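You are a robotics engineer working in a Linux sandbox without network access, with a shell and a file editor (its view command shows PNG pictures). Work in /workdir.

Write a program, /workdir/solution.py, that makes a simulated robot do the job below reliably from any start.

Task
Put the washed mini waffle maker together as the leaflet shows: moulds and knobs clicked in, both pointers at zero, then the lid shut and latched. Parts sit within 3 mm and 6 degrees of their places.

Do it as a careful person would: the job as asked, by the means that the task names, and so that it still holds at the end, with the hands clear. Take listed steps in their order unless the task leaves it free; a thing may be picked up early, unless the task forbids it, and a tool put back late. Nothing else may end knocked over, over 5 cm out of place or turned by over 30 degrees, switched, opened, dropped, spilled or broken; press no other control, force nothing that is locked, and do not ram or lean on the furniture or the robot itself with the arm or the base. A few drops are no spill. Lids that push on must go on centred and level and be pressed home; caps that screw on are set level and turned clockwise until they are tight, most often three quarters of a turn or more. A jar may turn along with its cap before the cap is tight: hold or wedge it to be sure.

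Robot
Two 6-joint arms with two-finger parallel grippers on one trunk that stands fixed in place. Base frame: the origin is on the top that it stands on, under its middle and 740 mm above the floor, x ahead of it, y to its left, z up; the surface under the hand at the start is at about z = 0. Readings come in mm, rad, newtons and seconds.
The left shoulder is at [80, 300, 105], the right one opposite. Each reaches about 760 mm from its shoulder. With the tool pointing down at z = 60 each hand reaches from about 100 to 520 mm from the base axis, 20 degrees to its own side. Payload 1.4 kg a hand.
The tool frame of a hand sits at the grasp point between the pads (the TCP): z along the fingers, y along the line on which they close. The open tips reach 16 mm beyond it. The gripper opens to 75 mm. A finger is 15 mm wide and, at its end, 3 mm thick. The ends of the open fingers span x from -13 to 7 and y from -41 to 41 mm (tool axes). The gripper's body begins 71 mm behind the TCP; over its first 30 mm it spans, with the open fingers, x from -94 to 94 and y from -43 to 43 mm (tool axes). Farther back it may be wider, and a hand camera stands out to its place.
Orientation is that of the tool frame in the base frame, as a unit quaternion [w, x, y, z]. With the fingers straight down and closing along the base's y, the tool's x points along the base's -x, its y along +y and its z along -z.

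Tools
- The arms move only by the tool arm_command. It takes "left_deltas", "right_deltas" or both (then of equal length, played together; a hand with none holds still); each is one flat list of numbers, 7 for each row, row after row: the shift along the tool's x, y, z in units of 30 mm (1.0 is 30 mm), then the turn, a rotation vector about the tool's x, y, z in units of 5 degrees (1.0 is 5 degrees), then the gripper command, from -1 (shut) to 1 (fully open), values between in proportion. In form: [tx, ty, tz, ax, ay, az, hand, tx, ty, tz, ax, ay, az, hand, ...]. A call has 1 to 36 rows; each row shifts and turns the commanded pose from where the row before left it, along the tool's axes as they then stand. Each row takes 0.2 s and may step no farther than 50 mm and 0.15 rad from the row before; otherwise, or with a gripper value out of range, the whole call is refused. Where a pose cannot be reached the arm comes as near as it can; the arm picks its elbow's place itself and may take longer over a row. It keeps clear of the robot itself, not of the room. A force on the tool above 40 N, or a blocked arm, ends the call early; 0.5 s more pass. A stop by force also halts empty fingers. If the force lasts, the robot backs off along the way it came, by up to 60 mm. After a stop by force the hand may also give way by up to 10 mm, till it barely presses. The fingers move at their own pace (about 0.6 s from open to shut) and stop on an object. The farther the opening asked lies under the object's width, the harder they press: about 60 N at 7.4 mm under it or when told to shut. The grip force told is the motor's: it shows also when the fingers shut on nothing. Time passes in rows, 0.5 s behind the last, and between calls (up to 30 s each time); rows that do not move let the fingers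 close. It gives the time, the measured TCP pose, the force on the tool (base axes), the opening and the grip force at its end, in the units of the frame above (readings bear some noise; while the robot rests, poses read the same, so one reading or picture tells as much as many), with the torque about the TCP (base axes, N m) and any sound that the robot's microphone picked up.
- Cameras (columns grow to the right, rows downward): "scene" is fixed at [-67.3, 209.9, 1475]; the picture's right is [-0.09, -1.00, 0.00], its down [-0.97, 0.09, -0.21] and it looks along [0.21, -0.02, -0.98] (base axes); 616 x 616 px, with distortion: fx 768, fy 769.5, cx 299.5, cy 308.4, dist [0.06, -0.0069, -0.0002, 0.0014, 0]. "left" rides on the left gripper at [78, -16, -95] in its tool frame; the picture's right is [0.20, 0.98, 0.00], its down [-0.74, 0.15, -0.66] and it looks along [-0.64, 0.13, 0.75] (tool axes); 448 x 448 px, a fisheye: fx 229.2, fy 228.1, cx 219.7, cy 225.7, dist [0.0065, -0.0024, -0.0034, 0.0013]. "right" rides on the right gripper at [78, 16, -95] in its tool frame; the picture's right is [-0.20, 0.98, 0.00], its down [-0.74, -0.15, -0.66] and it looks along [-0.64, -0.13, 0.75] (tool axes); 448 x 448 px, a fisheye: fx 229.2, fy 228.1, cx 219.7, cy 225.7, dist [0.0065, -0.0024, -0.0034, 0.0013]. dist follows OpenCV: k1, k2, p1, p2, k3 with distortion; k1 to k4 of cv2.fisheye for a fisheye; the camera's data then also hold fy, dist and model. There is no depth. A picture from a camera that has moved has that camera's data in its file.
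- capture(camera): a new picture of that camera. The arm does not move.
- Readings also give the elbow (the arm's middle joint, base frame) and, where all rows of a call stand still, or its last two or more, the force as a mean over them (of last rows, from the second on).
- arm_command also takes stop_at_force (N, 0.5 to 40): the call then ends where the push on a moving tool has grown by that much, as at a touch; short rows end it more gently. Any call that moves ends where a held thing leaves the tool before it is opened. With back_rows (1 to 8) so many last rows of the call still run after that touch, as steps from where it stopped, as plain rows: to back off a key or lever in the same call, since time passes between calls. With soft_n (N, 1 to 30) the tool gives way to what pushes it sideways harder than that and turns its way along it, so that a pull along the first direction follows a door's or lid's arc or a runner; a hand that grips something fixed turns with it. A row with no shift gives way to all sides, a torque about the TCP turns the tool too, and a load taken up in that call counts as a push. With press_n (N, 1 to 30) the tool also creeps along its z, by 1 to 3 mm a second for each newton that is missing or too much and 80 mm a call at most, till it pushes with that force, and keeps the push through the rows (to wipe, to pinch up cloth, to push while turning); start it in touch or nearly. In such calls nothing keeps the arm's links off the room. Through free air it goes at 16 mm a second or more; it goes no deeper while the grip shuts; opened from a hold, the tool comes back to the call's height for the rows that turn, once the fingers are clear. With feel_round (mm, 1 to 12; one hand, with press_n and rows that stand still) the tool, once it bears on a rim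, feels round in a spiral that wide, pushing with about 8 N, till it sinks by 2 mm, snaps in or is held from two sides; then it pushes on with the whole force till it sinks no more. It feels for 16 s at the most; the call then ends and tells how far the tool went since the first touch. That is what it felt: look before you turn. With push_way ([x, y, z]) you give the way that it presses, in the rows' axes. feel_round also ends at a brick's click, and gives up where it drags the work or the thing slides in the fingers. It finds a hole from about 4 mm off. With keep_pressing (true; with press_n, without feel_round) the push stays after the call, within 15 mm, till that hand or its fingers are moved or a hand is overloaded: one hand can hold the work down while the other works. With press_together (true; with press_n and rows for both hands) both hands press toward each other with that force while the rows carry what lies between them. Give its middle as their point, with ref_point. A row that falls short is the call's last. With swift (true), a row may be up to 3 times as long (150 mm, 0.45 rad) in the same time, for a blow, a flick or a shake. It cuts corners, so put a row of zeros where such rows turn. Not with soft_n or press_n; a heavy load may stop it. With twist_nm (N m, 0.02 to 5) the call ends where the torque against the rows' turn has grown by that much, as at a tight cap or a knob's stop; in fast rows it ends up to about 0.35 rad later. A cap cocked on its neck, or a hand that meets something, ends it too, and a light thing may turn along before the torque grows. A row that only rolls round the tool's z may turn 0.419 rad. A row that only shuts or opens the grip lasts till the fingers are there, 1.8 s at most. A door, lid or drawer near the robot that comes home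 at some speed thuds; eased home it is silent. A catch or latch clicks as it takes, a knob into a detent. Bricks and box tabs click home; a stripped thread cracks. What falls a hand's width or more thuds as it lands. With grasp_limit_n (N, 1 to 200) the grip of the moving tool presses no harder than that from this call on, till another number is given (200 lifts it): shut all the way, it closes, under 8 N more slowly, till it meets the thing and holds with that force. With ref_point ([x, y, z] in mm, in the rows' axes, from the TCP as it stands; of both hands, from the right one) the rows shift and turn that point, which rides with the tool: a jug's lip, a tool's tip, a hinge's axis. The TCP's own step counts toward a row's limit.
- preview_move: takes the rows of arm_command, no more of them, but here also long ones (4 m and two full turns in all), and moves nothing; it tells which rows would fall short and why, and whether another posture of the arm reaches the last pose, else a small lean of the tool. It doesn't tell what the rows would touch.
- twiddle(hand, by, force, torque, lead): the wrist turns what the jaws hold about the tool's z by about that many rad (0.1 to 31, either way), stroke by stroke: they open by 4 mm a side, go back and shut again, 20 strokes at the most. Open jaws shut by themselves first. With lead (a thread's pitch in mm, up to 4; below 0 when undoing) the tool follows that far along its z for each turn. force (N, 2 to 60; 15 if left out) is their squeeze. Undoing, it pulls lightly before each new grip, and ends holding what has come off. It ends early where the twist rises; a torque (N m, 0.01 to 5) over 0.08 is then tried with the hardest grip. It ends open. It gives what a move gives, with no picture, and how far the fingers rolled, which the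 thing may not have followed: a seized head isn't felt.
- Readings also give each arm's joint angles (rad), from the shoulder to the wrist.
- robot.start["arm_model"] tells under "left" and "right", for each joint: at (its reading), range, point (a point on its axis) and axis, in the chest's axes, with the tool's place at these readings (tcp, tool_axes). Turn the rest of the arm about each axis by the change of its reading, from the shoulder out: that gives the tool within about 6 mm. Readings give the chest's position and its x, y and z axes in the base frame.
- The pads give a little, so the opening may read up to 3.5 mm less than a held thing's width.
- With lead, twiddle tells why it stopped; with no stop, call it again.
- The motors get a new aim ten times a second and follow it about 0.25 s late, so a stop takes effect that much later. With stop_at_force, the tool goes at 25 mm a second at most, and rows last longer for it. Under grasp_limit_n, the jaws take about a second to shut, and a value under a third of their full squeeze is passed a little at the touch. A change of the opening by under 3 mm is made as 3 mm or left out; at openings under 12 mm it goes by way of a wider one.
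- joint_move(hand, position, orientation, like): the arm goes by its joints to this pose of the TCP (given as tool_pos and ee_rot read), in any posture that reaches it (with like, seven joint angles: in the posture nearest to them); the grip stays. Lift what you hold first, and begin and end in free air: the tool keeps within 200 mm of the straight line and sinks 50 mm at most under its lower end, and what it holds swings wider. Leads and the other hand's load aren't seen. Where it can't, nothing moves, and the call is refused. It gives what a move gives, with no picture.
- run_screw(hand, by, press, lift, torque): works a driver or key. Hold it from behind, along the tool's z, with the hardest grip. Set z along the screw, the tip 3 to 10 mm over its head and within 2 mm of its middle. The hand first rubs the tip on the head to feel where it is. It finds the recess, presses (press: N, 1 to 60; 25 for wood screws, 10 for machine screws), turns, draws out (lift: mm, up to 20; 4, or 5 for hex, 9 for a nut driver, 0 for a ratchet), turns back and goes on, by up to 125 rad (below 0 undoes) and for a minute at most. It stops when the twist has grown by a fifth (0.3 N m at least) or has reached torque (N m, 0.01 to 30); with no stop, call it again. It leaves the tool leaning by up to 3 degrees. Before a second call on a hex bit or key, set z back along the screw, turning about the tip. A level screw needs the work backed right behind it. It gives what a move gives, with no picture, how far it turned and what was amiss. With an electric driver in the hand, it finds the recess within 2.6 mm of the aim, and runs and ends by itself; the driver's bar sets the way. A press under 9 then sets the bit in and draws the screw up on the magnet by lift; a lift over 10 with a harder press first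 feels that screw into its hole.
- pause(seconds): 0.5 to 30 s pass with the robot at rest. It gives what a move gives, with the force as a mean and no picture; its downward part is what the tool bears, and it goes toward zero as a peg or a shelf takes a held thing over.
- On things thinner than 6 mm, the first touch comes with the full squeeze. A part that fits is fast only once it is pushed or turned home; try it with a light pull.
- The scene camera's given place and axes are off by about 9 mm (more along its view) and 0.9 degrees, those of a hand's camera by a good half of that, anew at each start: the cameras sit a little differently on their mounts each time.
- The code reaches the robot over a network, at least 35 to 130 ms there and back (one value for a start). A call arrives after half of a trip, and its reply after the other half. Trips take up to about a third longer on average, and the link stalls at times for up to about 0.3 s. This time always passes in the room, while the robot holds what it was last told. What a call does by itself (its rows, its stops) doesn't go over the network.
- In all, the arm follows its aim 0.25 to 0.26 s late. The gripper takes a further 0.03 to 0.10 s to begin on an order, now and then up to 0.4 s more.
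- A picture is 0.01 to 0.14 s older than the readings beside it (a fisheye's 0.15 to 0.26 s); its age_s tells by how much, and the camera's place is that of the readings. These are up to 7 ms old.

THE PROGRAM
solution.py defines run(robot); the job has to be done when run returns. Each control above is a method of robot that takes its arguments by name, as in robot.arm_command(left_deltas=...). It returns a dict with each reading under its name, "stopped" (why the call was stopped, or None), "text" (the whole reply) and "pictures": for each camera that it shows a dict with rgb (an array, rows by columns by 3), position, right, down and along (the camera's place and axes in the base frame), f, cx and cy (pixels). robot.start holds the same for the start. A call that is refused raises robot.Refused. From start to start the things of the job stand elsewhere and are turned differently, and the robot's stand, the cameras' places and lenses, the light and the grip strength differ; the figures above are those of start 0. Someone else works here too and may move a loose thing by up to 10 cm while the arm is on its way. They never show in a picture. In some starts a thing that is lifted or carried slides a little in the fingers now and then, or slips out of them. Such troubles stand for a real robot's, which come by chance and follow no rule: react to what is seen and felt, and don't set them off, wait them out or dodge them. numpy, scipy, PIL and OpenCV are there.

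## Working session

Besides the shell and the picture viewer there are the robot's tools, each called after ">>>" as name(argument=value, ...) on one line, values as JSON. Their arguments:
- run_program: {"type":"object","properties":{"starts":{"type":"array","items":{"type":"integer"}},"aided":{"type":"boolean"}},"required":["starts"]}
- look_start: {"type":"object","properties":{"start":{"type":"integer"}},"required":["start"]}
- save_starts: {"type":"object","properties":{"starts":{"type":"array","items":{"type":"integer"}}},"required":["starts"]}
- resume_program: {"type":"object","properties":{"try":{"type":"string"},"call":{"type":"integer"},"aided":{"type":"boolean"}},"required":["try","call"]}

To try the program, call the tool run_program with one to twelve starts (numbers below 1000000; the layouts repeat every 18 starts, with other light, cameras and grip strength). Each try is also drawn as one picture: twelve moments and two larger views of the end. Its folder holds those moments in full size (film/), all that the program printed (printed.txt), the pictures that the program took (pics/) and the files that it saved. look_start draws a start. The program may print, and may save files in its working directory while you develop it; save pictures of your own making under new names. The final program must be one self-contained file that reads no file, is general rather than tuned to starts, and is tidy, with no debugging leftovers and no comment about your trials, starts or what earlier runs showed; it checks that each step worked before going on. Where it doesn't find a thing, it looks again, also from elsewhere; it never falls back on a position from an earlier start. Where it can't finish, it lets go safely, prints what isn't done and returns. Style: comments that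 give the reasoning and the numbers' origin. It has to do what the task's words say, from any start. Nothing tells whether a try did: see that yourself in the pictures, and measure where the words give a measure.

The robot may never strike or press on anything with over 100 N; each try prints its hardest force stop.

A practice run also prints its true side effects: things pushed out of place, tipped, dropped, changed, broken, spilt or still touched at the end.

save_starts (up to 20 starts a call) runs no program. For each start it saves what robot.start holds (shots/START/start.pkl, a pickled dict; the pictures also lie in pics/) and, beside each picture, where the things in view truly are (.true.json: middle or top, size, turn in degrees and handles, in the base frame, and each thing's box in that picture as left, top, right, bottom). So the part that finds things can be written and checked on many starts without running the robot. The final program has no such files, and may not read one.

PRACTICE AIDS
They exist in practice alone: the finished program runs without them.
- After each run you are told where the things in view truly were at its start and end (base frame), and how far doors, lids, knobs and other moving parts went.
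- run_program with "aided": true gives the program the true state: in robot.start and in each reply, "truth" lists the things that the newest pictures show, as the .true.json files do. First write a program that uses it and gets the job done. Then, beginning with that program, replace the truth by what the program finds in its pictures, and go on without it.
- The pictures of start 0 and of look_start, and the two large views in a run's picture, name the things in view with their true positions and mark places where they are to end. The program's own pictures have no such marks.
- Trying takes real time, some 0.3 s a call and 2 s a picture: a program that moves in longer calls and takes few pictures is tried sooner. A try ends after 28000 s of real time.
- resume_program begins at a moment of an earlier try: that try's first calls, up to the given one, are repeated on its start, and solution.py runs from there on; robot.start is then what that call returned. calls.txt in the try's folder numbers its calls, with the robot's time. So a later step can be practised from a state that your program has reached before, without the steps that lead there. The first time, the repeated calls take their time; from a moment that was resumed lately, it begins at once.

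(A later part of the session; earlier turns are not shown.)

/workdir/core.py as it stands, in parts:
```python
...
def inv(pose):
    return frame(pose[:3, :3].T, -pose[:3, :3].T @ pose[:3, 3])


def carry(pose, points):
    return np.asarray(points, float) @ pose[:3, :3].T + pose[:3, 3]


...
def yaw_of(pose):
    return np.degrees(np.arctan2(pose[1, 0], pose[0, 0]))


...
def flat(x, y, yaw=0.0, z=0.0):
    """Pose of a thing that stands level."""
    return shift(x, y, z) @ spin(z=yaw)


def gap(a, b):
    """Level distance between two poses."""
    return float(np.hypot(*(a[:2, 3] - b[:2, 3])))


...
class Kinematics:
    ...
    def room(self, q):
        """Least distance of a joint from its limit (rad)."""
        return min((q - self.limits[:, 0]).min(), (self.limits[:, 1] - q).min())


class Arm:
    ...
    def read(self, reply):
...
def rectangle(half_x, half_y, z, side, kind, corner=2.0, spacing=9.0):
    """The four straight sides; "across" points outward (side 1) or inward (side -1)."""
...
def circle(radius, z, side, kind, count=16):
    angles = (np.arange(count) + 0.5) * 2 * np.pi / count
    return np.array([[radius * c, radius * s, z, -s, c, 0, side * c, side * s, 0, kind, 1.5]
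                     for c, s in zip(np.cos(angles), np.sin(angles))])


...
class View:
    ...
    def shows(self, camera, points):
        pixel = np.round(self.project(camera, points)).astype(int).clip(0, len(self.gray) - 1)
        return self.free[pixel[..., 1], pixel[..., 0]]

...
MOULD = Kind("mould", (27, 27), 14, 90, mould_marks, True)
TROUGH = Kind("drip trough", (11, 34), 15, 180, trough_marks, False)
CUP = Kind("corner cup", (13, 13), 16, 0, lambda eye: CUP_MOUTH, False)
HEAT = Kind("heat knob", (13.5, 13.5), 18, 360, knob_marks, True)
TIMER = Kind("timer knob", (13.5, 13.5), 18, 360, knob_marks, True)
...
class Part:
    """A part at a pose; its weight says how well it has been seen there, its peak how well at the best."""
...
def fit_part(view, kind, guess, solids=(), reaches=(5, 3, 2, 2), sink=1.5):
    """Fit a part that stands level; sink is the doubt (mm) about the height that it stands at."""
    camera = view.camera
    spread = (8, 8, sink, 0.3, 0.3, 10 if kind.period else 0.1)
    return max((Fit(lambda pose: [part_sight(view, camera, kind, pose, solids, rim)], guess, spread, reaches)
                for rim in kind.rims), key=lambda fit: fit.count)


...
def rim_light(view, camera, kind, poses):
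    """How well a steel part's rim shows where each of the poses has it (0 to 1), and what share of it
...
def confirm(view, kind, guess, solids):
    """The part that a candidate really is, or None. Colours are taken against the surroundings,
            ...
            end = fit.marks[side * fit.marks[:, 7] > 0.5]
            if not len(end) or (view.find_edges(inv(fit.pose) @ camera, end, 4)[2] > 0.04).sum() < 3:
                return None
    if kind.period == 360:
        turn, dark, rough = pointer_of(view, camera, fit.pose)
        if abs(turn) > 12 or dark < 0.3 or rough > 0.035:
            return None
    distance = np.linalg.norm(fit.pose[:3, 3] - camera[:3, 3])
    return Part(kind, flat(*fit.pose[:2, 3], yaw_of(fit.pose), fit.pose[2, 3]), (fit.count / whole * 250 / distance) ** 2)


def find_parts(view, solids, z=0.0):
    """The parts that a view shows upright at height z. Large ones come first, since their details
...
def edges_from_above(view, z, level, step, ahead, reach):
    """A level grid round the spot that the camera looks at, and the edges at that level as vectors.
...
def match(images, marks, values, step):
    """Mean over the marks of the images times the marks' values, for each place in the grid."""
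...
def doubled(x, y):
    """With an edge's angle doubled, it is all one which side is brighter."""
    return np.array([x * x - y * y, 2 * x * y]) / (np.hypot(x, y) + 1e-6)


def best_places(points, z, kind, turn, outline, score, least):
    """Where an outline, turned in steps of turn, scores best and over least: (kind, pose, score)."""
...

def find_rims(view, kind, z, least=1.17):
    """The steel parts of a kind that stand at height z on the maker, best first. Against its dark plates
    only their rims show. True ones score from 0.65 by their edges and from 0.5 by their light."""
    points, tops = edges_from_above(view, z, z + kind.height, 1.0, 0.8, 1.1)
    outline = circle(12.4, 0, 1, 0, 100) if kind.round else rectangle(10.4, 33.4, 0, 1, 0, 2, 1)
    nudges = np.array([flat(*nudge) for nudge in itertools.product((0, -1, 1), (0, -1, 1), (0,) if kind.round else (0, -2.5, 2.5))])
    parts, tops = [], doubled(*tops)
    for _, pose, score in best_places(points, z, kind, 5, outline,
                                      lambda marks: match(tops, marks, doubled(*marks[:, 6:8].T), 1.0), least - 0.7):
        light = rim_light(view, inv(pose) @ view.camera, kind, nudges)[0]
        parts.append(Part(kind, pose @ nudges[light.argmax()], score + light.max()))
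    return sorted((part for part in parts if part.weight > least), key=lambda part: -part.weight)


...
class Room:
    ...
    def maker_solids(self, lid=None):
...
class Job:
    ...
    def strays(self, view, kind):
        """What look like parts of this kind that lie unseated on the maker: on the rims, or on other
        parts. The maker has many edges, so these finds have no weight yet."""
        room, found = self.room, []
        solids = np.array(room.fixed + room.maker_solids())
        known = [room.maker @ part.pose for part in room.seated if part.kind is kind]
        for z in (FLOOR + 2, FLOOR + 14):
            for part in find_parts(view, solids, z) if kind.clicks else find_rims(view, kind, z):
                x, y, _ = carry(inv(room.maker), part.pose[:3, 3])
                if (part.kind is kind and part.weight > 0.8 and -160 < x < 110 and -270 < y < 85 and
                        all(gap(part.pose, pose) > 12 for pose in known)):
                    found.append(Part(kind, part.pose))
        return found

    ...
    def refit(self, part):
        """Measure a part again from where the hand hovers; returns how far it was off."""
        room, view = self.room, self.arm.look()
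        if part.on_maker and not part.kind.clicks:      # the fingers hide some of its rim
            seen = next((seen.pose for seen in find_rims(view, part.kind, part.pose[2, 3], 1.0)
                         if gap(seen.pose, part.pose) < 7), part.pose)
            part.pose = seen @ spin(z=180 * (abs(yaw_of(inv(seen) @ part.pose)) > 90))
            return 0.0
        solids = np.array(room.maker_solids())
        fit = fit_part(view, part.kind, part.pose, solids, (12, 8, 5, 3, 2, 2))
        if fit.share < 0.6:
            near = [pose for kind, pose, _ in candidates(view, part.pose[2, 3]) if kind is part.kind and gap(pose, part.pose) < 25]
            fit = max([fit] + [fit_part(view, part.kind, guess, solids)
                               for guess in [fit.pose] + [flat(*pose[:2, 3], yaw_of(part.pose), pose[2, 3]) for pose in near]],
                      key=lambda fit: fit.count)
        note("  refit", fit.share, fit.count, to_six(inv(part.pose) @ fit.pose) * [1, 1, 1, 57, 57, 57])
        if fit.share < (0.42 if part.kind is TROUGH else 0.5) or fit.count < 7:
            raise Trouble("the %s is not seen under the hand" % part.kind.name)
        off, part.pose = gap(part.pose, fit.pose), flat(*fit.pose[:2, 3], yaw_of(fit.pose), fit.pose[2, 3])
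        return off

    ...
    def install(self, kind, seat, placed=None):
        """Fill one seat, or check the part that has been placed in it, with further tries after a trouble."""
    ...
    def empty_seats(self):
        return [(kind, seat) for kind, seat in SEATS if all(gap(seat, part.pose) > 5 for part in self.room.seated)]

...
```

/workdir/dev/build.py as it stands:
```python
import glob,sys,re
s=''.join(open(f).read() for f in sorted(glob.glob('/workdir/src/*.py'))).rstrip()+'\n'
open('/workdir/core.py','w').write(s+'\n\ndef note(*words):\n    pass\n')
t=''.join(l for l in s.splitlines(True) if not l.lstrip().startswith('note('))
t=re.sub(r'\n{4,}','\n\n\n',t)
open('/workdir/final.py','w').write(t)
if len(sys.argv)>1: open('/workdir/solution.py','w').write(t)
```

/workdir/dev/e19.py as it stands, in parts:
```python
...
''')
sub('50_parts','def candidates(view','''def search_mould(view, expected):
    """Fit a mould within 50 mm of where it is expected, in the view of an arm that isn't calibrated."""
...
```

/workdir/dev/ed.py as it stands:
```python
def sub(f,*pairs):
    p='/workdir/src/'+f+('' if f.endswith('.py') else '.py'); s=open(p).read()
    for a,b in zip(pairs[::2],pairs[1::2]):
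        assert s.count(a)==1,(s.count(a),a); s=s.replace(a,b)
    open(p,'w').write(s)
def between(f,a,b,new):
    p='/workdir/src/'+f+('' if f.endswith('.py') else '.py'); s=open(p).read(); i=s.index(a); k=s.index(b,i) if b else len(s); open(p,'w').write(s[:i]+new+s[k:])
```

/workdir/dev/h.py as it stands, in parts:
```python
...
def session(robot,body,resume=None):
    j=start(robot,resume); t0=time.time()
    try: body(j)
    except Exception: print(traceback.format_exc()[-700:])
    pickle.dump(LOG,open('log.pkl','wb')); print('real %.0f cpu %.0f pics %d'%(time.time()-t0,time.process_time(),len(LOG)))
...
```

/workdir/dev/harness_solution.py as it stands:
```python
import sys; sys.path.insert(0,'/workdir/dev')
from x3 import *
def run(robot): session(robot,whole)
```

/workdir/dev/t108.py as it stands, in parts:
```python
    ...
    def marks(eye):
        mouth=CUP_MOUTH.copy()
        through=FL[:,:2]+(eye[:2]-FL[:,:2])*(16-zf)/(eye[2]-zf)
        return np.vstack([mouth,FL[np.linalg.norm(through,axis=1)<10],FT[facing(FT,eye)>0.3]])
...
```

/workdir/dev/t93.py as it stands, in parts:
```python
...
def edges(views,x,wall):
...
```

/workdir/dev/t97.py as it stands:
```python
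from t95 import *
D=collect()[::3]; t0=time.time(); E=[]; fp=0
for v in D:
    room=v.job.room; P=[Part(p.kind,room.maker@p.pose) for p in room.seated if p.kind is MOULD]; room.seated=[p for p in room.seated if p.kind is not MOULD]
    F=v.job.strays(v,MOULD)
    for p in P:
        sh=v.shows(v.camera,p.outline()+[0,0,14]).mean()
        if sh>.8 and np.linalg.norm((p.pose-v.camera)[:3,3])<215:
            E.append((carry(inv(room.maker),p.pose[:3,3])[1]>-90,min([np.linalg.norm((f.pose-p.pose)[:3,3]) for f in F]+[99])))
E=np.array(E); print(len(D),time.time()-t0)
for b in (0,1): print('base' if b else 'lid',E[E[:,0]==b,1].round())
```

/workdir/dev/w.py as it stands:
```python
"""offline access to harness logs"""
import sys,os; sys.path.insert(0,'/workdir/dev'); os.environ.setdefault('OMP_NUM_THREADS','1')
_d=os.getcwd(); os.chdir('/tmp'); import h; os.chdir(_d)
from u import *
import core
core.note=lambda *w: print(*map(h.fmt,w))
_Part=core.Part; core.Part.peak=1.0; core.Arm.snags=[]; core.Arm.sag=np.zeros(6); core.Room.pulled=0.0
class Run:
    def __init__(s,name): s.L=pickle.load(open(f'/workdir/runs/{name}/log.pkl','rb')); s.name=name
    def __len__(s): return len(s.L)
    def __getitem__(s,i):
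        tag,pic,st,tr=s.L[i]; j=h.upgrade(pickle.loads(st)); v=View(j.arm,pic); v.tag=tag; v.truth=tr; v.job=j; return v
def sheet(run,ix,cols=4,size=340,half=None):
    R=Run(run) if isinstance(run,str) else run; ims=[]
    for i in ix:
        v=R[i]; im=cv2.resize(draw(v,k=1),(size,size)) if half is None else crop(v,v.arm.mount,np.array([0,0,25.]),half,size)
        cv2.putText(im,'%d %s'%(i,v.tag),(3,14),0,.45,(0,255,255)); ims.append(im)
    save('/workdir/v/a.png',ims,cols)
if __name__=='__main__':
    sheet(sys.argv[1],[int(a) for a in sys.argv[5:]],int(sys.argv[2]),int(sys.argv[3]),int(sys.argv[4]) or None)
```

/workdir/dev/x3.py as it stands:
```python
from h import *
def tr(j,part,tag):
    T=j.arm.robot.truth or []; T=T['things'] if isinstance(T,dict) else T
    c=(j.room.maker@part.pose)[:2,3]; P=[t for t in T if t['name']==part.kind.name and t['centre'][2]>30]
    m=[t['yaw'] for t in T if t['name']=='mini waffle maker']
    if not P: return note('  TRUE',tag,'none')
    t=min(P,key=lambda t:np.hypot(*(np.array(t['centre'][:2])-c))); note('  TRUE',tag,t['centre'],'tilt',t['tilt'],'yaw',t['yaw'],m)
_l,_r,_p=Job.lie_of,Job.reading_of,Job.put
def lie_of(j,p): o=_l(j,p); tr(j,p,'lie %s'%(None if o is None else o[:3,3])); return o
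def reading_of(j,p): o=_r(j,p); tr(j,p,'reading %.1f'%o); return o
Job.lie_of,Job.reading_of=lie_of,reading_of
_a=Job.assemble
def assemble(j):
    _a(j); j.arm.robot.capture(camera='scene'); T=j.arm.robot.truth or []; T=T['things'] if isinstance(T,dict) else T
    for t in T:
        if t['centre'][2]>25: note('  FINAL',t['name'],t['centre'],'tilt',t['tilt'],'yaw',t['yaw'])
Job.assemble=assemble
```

```bash
cd /workdir; python - <<'E'
import sys; sys.path.insert(0,'dev')
from ed import *
between('50_parts','def find_rims',None,'''def find_on_maker(view, kind, z, solids, least=1.17):
    """The parts of a kind that stand at height z on the maker, best first. Its plates are dark, so an
    edge may step either way, and of steel only the rim shows. A true part scores from 0.6 by its outline,
    and from 0.5 more by the fit of its marks or by its rim's light."""
    outline = {MOULD: np.vstack([rectangle(26.8, 26.8, 0, 1, 0, 6.5, 1), circle(24.8, 0, 1, 0, 160)]),
               TROUGH: rectangle(10.4, 33.4, 0, 1, 0, 2, 1), CUP: circle(12.4, 0, 1, 0, 100)}.get(kind, circle(13.3, 0, 1, 0, 100))
    points, tops = edges_from_above(view, z, z + kind.height, 1.0, 0.8, 1.1)
    parts, tops = [], doubled(*tops)
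    for _, pose, score in best_places(points, z, kind, 360 if kind.round else 5, outline,
                                      lambda marks: match(tops, marks, doubled(*marks[:, 6:8].T), 1.0), least - 0.7):
        if kind is MOULD:
            fit = fit_part(view, kind, pose, solids, sink=3)
            parts.append(Part(kind, levelled(fit.pose), score + fit.share * (fit.count > 30)))
        elif kind.clicks:
            knob = confirm(view, TIMER, pose, solids)
            parts += [Part(kind, knob.pose, score + 1)] if knob and knob.kind is kind else []
        else:
            nudges = [flat(x, y, turn) for x in (0, -1, 1) for y in (0, -1, 1) for turn in (0, -2.5, 2.5)]
            light = rim_light(view, inv(pose) @ view.camera, kind, np.array(nudges))[0]
            parts.append(Part(kind, pose @ nudges[light.argmax()], score + light.max()))
    return sorted((part for part in parts if part.weight > least), key=lambda part: -part.weight)


''')
sub('10_geometry','def gap(a, b):','''def levelled(pose):
    return flat(*pose[:2, 3], yaw_of(pose), pose[2, 3])


def gap(a, b):''')
import re,glob
for f in glob.glob('src/*.py'):
    s=open(f).read(); t=s.replace('flat(*fit.pose[:2, 3], yaw_of(fit.pose), fit.pose[2, 3])','levelled(fit.pose)')
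    if t!=s: open(f,'w').write(t)
sub('80_job','find_parts(view, solids, z) if kind.clicks else find_rims(view, kind, z)','find_on_maker(view, kind, z, solids)',
'''                if (part.kind is kind and part.weight > 0.8 and -160 < x < 110 and -270 < y < 85 and
                        all(gap(part.pose, pose) > 12 for pose in known)):''','''                if -160 < x < 110 and -270 < y < 85 and all(gap(part.pose, pose) > 12 for pose in known):''',
'''        if part.on_maker and not part.kind.clicks:      # the fingers hide some of its rim
            seen = next((seen.pose for seen in find_rims(view, part.kind, part.pose[2, 3], 1.0)
''','''        solids = np.array(room.maker_solids())
        if part.on_maker and not part.kind.clicks:      # the fingers hide some of its rim
            seen = next((seen.pose for seen in find_on_maker(view, part.kind, part.pose[2, 3], solids, 1.0)
''','''            return 0.0
        solids = np.array(room.maker_solids())
''','''            return 0.0
''')
E
python dev/build.py; cd dev; timeout 300 python t97.py; cat > t99.py <<'E'
from w import *
R=Run('049_start137')
for i in (71,72,73,74,75,104,105,106,107,108):
    v=R[i]; print(i,[carry(inv(v.job.room.maker),f.pose[:3,3]).round() for f in v.job.strays(v,CUP)])
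for d in ('144','145','147','148'):
  R=Run('049_start'+d)
  for i in [i for i in range(len(R)) if 'reading_of' in R.L[i][0]][:4]:
    v=R[i]; v.job.room.seated=[]; print(d,i,[(k.name[:4],carry(inv(v.job.room.maker),f.pose[:3,3]).round()) for k in (HEAT,TIMER) for f in v.job.strays(v,k)])
E
timeout 250 python t99.py
```

```text
29 12.989164113998413
lid [2. 2. 0. 0. 2. 1.]
base [ 1.  1.  2.  1.  1.  1.  1.  1.  0.  1.  2.  2.  2. 70.  2.  2.  2.  1.  2.  1.  0.  1.  0.  2.  1.  1.  1.  2.  1.  1.  1.  2.  2.  2. 68.  2.  1.  1. 69.  2.  1.  0.
  1.  1.]
71 [array([-116.,  -57.,   39.]), array([-121.,  -64.,   51.])]
72 [array([-116.,  -56.,   39.]), array([-102.,   46.,   51.])]
73 [array([-117.,  -57.,   39.]), array([-102.,   46.,   51.])]
74 [array([-115.,  -56.,   39.]), array([-97., -68.,  51.])]
75 [array([-114.,  -56.,   39.]), array([-98.,  46.,  51.])]
104 []
105 [array([-124.,  -59.,   39.]), array([-100.,  -61.,   51.])]
106 [array([-120.,  -61.,   39.]), array([-119.,  -57.,   51.])]
107 [array([-122.,  -61.,   39.]), array([-116.,  -76.,   51.])]
108 []
144 97 [('heat', array([-131.,   47.,   39.]))]
144 102 [('time', array([-130.,  -47.,   38.]))]
145 104 []
145 109 [('heat', array([-131.,   46.,   38.])), ('time', array([-131.,  -46.,   39.]))]
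147 92 [('heat', array([-131.,   47.,   38.]))]
147 97 [('heat', array([-130.,   46.,   38.])), ('time', array([-129.,  -47.,   37.]))]
148 142 [('heat', array([-131.,   47.,   38.]))]
148 147 []
```

```bash
cd /workdir; cat > solution.py <<'E'
import sys; sys.path.insert(0,'/workdir/dev')
from x3 import *
def body(j):
    k,s=j.empty_seats()[0]; j.install(k,s)
def run(robot): session(robot,body,('049_start137',458))
E
```

```text
(no output)
```

>>> resume_program(try="049_start137", call=458, aided=true)

```text
start 137: the program ran to its end; ended at 1234 s after 120 calls; force stops 1, the hardest at 40 N; side effects: none; picture: runs/050_start137/film.png
truly, at the start (base frame, mm): mini waffle maker middle [388.0, 477.0, 28.0], turned -92.0 degrees; drip trough middle [202.0, 415.0, 8.0], turned -98.0 degrees; drip trough middle [261.0, 221.0, 8.0], turned -92.0 degrees; corner cup middle [139.0, 417.0, 8.0], turned -118.0 degrees; corner cup middle [175.0, 299.0, 8.0], turned -110.0 degrees; corner cup middle [373.0, 187.0, 8.0], turned -101.0 degrees; corner cup middle [446.0, 165.0, 8.0], turned -111.0 degrees; mini mould middle [208.0, 92.0, 7.0], turned -82.0 degrees; mini mould middle [196.0, 14.0, 7.0], turned -97.0 degrees; mini mould middle [337.0, 77.0, 7.0], turned -99.0 degrees; mini mould middle [333.0, 4.0, 7.0], turned -90.0 degrees; mini mould middle [432.0, 83.0, 7.0], turned -88.0 degrees; mini mould middle [423.0, 7.0, 7.0], turned -91.0 degrees; mini mould middle [625.0, 100.0, 7.0], turned -101.0 degrees; mini mould middle [537.0, 71.0, 7.0], turned -124.0 degrees; heat knob middle [215.0, 184.0, 9.0], turned -100.0 degrees
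truly, at the end (base frame, mm): mini waffle maker middle [388.0, 477.0, 28.0], turned -93.0 degrees; drip trough middle [329.0, 488.0, 44.0], turned -93.0 degrees; drip trough middle [496.0, 481.0, 44.0], turned -93.0 degrees; corner cup middle [499.0, 539.0, 44.0], turned -24.0 degrees; corner cup middle [326.0, 431.0, 44.0], turned -69.0 degrees; corner cup middle [331.0, 546.0, 44.0], turned -106.0 degrees; corner cup middle [494.0, 423.0, 44.0], turned -38.0 degrees; mini mould middle [379.0, 521.0, 43.0], turned -2.0 degrees; mini mould middle [449.0, 518.0, 43.0], turned -2.0 degrees; mini mould middle [446.0, 448.0, 43.0], turned -92.0 degrees; mini mould middle [376.0, 451.0, 43.0], turned -3.0 degrees; mini mould middle [441.0, 334.0, 43.0], turned -92.0 degrees; mini mould middle [438.0, 264.0, 43.0], turned -92.0 degrees; mini mould middle [368.0, 267.0, 43.0], turned -92.0 degrees; mini mould middle [371.0, 337.0, 43.0], turned -92.0 degrees; heat knob middle [215.0, 184.0, 9.0], turned -100.0 degrees
Trying again: the corner cup does not sit right
real 318 cpu 47 pics 35
```

```bash
cd /workdir; cut -c1-170 runs/050_start137/notes.txt; grep -n "stop" -i runs/050_start137/calls.txt | tail -3 | cut -c1-300; sed -n 1,120p src/85_lid.py
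```

```text
459 p-1   TEXT arm_command left joints allow a turn about the tool's z of: [1.047, -3.142]
461 p-1   TEXT capture taken
506 p22 corner cup [84.  57.8] from [295.1 431.7] cost 17.55 pitch 20.00
510 p23   came down [-1.1 -2.  -1.1] [1, 2]
511 p23   gripped 24.60 [-0.4  2.2 -1.1 -0.4 -0.5  0. ]
515 p24   held 0.92 12 4 [-0.2  0.1  0.   0.2  1.7 -0.2]
515 p24   maker 0.74 265 [-0.7  0.1  0.3  0.1 -0.3  0.2]
518 p25   held 0.69 9 4 [-0.1  0.1  0.2  0.2  1.6 -0.3]
518 p25   maker 0.70 240 [-0.   0.5  0.6  0.2 -0.3  0.1]
521 p25   down [ 0.1 -0.4  6.3 -0.1 -0.6  0.2]
526 p26   maker 0.73 260 [ 0.  -0.   0.5  0.1 -0.4 -0.1]
526 p26   lie 1.00 0.30 0.38 [3.2 0.  2. ]
527 p26   tight way -4.78 -4.78 10.99
529 p27   maker 0.75 315 [-0.1 -0.6  0.4  0.3 -0.3  0.2]
529 p27   lie 1.00 0.37 0.47 [ 2.8 -1.6  2. ]
529 p27   TRUE lie None [501.0, 541.0, 46.0] tilt 12 yaw -14.00 [-93.0]
529 p27   tight way -8.73 16.76 -8.73
531 p28   maker 0.73 255 [ 0.4  0.4  0.5  0.  -0.3 -0.2]
533 p28 straddle [ 0.1  0.1 -4.9 -0.1 -0.3 -0.2]
534 p28 pinch 24.60
534 p28 TROUBLE the corner cup does not sit right
540 p28 set down at [326.3 170. ]
544 p28   set [ 4.6 -3.9 -1.8]
554 p30 corner cup [84.  57.8] from [336.  164.5] cost 14.71 pitch 20.00
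557 p31   refit 1.00 24 [ 1.4 -1.2 -0.3  0.   0.   0. ]
560 p31   came down [-1.2  0.7  0.5] [1, 2]
561 p31   gripped 23.40 [-1.1  0.   0.9  0.5 -0.2 -0.1]
564 p32   held 1.00 12 4 [-0.1  0.1 -0.8 -0.   0.7  0. ]
564 p32   maker 0.76 267 [-0.8 -0.3  0.7  0.1 -0.1  0.1]
567 p33   held 1.00 12 4 [-0.2  0.2 -0.9  0.1  1.2 -0.1]
567 p33   maker 0.71 256 [ 0.9  0.5  0.5  0.1 -0.3  0. ]
573 p33   down [-0.5  0.7  2.8 -0.1 -0.2  0.1]
578 p34   maker 0.73 261 [-0.7  0.6  0.6 -0.  -0.3 -0.1]
578 p34   lie 1.00 0.42 0.38 [-4.  0.  4.]
578 p34   TRUE lie [0. 0. 0.] [499.0, 539.0, 44.0] tilt 0 yaw -24.00 [-93.0]
578 p34 STATE corner cup t 1233.70
    # ---- the lid and the latch

    def straddle(self, grip, opening):
        """Bring the open fingers down to this pose of the tool in the maker's frame."""
        arm, room = self.arm, self.room
        self.go(arm.above(self.reach(room.maker @ grip), 35), 3, opening)
        for _ in range(3):
            before = room.maker
            q = self.reach(self.locate(arm.look()) @ grip)
            if gap(before @ grip, room.maker @ grip) < 10:
                break
            self.go(arm.above(q, 35), 3)
        arm.settle(arm.above(q, 25), 1)
        if arm.descend(q)["stopped"]:
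            raise Trouble("the fingers met something at the maker")
        note("straddle", to_six(inv(room.maker @ grip) @ arm.pose) * [1, 1, 1, 57, 57, 57])

    def pinch(self, width, force):
        """Shut the fingers on a piece of the maker that is so wide."""
        arm, play = self.arm, self.arm.opening - width
        arm.grip(0, 6, grasp_limit_n=force)
        note("pinch", arm.width)
        if not -4 < arm.width - width < play / 2:       # pads that stand askew read wider
            raise Trouble("the fingers closed to %.1f mm on the maker, not to %d" % (arm.width, width))

    def locate(self, view):
        """The maker's pose from a close view; if it isn't where it was, it is searched for."""
        room = self.room
        maker = self.sight_knobs(view) if room.lid else self.sight_maker(view)
        if maker is None and room.lid:
            raise Trouble("the knobs of the shut maker are not where they were")
        if maker is None:
            maker = room.maker = self.find_maker(view)
        return maker

    def sight_knobs(self, view):
        """The maker's pose from its two knobs, which the shut lid doesn't hide, or None."""
        room = self.room
        knobs = [part for part in room.seated if part.kind.period == 360]
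        span = gap(knobs[0].pose, knobs[1].pose)

        def sights(pose):
            marks = np.vstack([moved(knob.pose, part_sight(view, view.camera, knob.kind, pose @ knob.pose)[2])
                               for knob in knobs])
            return [(view, view.camera, marks)]

        # One knob, which may be all that the fingers leave in view, confirms the maker where it was.
        fit = Fit(sights, room.maker, (6, 6, 1.5, 0.3, 0.3, 1.5), (6, 4, 3, 2, 2))
        note("  knobs", fit.share, fit.count, to_six(inv(room.maker) @ fit.pose) * [1, 1, 1, 57, 57, 57])
        if fit.share < 0.6 or fit.count < 20:
            spots = [pose[:3, 3] for kind, pose, _ in candidates(view, knobs[0].pose[2, 3]) if kind is TIMER]
            guesses = [flat(*(a + b)[:2] / 2, np.degrees(np.arctan2(b[0] - a[0], a[1] - b[1]))) @ shift(-knobs[0].pose[0, 3])
                       for a, b in itertools.permutations(spots, 2) if a[1] > b[1] and abs(np.linalg.norm(a - b) - span) < 6]
            fit = max((Fit(sights, guess, (6, 6, 1.5, 0.3, 0.3, 4), (6, 4, 3, 2, 2)) for guess in guesses + [room.maker]),
                      key=lambda fit: fit.count)
            note("  knobs", fit.share, fit.count, len(guesses), to_six(inv(room.maker) @ fit.pose) * [1, 1, 1, 57, 57, 57])
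            if fit.share < 0.5 or fit.count < 35:
                return None
        room.maker = flat(*fit.pose[:2, 3], yaw_of(fit.pose))
        return fit.pose

    def clear_way(self):
        """Move aside the loose parts that the pull on the maker would hem in."""
        room = self.room
        for _ in range(6):
            part = next((part for part in room.loose if part.weight > SURE and room.in_the_way(part)), None)
            if part is None:
                return
            part = self.inspect(part)
            if part and room.in_the_way(part) and not self.move_aside(part, lambda there: True):
                return

    def make_room(self):
        """Draw the maker from the wall by its handle, and square it to the wall, till the hand has room."""
        arm, room = self.arm, self.room
        for _ in range(2):
            if not room.pull():
                return
            self.straddle(handle_grasp(*plan_lid(arm, room)[0]), 60)
            self.pinch(42, 2 * LID_GRIP)
            start, before = arm.pose, room.maker
            # The wrist gives way by some 6 mm before the maker follows.
            goals = [shift(y=-6) @ room.drawn() @ handle_grasp(0, 4, skew) for skew in range(0, 27, 2)]
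            goal = next((goal for goal in goals if arm.joints(goal, 0.04) is not None), goals[-1])
            for _ in arm.follow(arm.line(start, goal, 6.0), 5, 45):
                note("  pull", _, arm.pose[:3, 3] - start[:3, 3], arm.force)
                # The maker trails its handle like a cart, so the way across turns it.
                x, y = carry(inv(before), [start[:3, 3], arm.pose[:3, 3]]).T[:2]
                room.maker = before @ flat(0, y[1] - y[0], np.degrees((x[0] - x[1]) / y[0]))
            self.let_go(60)
            arm.rise(35)
            self.locate(arm.look())
            room.pulled += before[1, 3] - room.maker[1, 3]

    def swing_lid(self):
        """Lead the lid over by its handle, and ease it home as far as the hand has room."""
        arm, room = self.arm, self.room
        way = plan_lid(arm, room)
        if way[-1, 0] < 150:
            raise Trouble("the hand has no room to shut the lid")
        self.straddle(handle_grasp(*way[0]), 60)
        self.pinch(42, LID_GRIP)
        note("lid to", way[-1], way[:, 1].min(), way[:, 1].max(), way[:, 2].max())
        path = np.array([self.reach(room.maker @ handle_grasp(*step), -0.03) for step in way])
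        squeeze = np.interp(way[:, 2], (0, 5), (LID_GRIP, 10))      # pads that stand askew twist the handle
        at = 0
        for tries_left in (2, 1, 0):
            try:
                for _ in arm.follow(path[at + 1:], 10, force=squeeze[at + 1:]):
                    note("  lid", _, *[(np.degrees(np.arctan2(z, -y)) + 97.4) % 360 - 90 for x, y, z in [carry(inv(room.maker @ HINGE) @ arm.pose, (-1, 0, 6))]], *[(np.hypot(y, z) - 194.9, x) for x, y, z in [carry(inv(room.maker @ HINGE) @ arm.pose, (-1, 0, 6))]], arm.force, arm.width)
                    if arm.width < 30:
                        raise Trouble("the handle slipped from the fingers")
                break
            except Trouble:
                at = np.argmin([np.linalg.norm((arm.model(q) - arm.pose)[:3, 3]) for q in path])
                upright = (way[:, 0] > 45) & (way[:, 0] < 145)      # about there the hinge's friction holds the lid
                room.lid = 180.0 * (way[at, 0] > 45)
                if not upright[at]:
                    raise
                if not (tries_left and self.catch_lid(path[at])):
```

```bash
cd /workdir; cp dev/harness_solution.py solution.py
python dev/build.py; python dev/lint.py final.py
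```

```text
undefined set() set() unused set() set() set()
```

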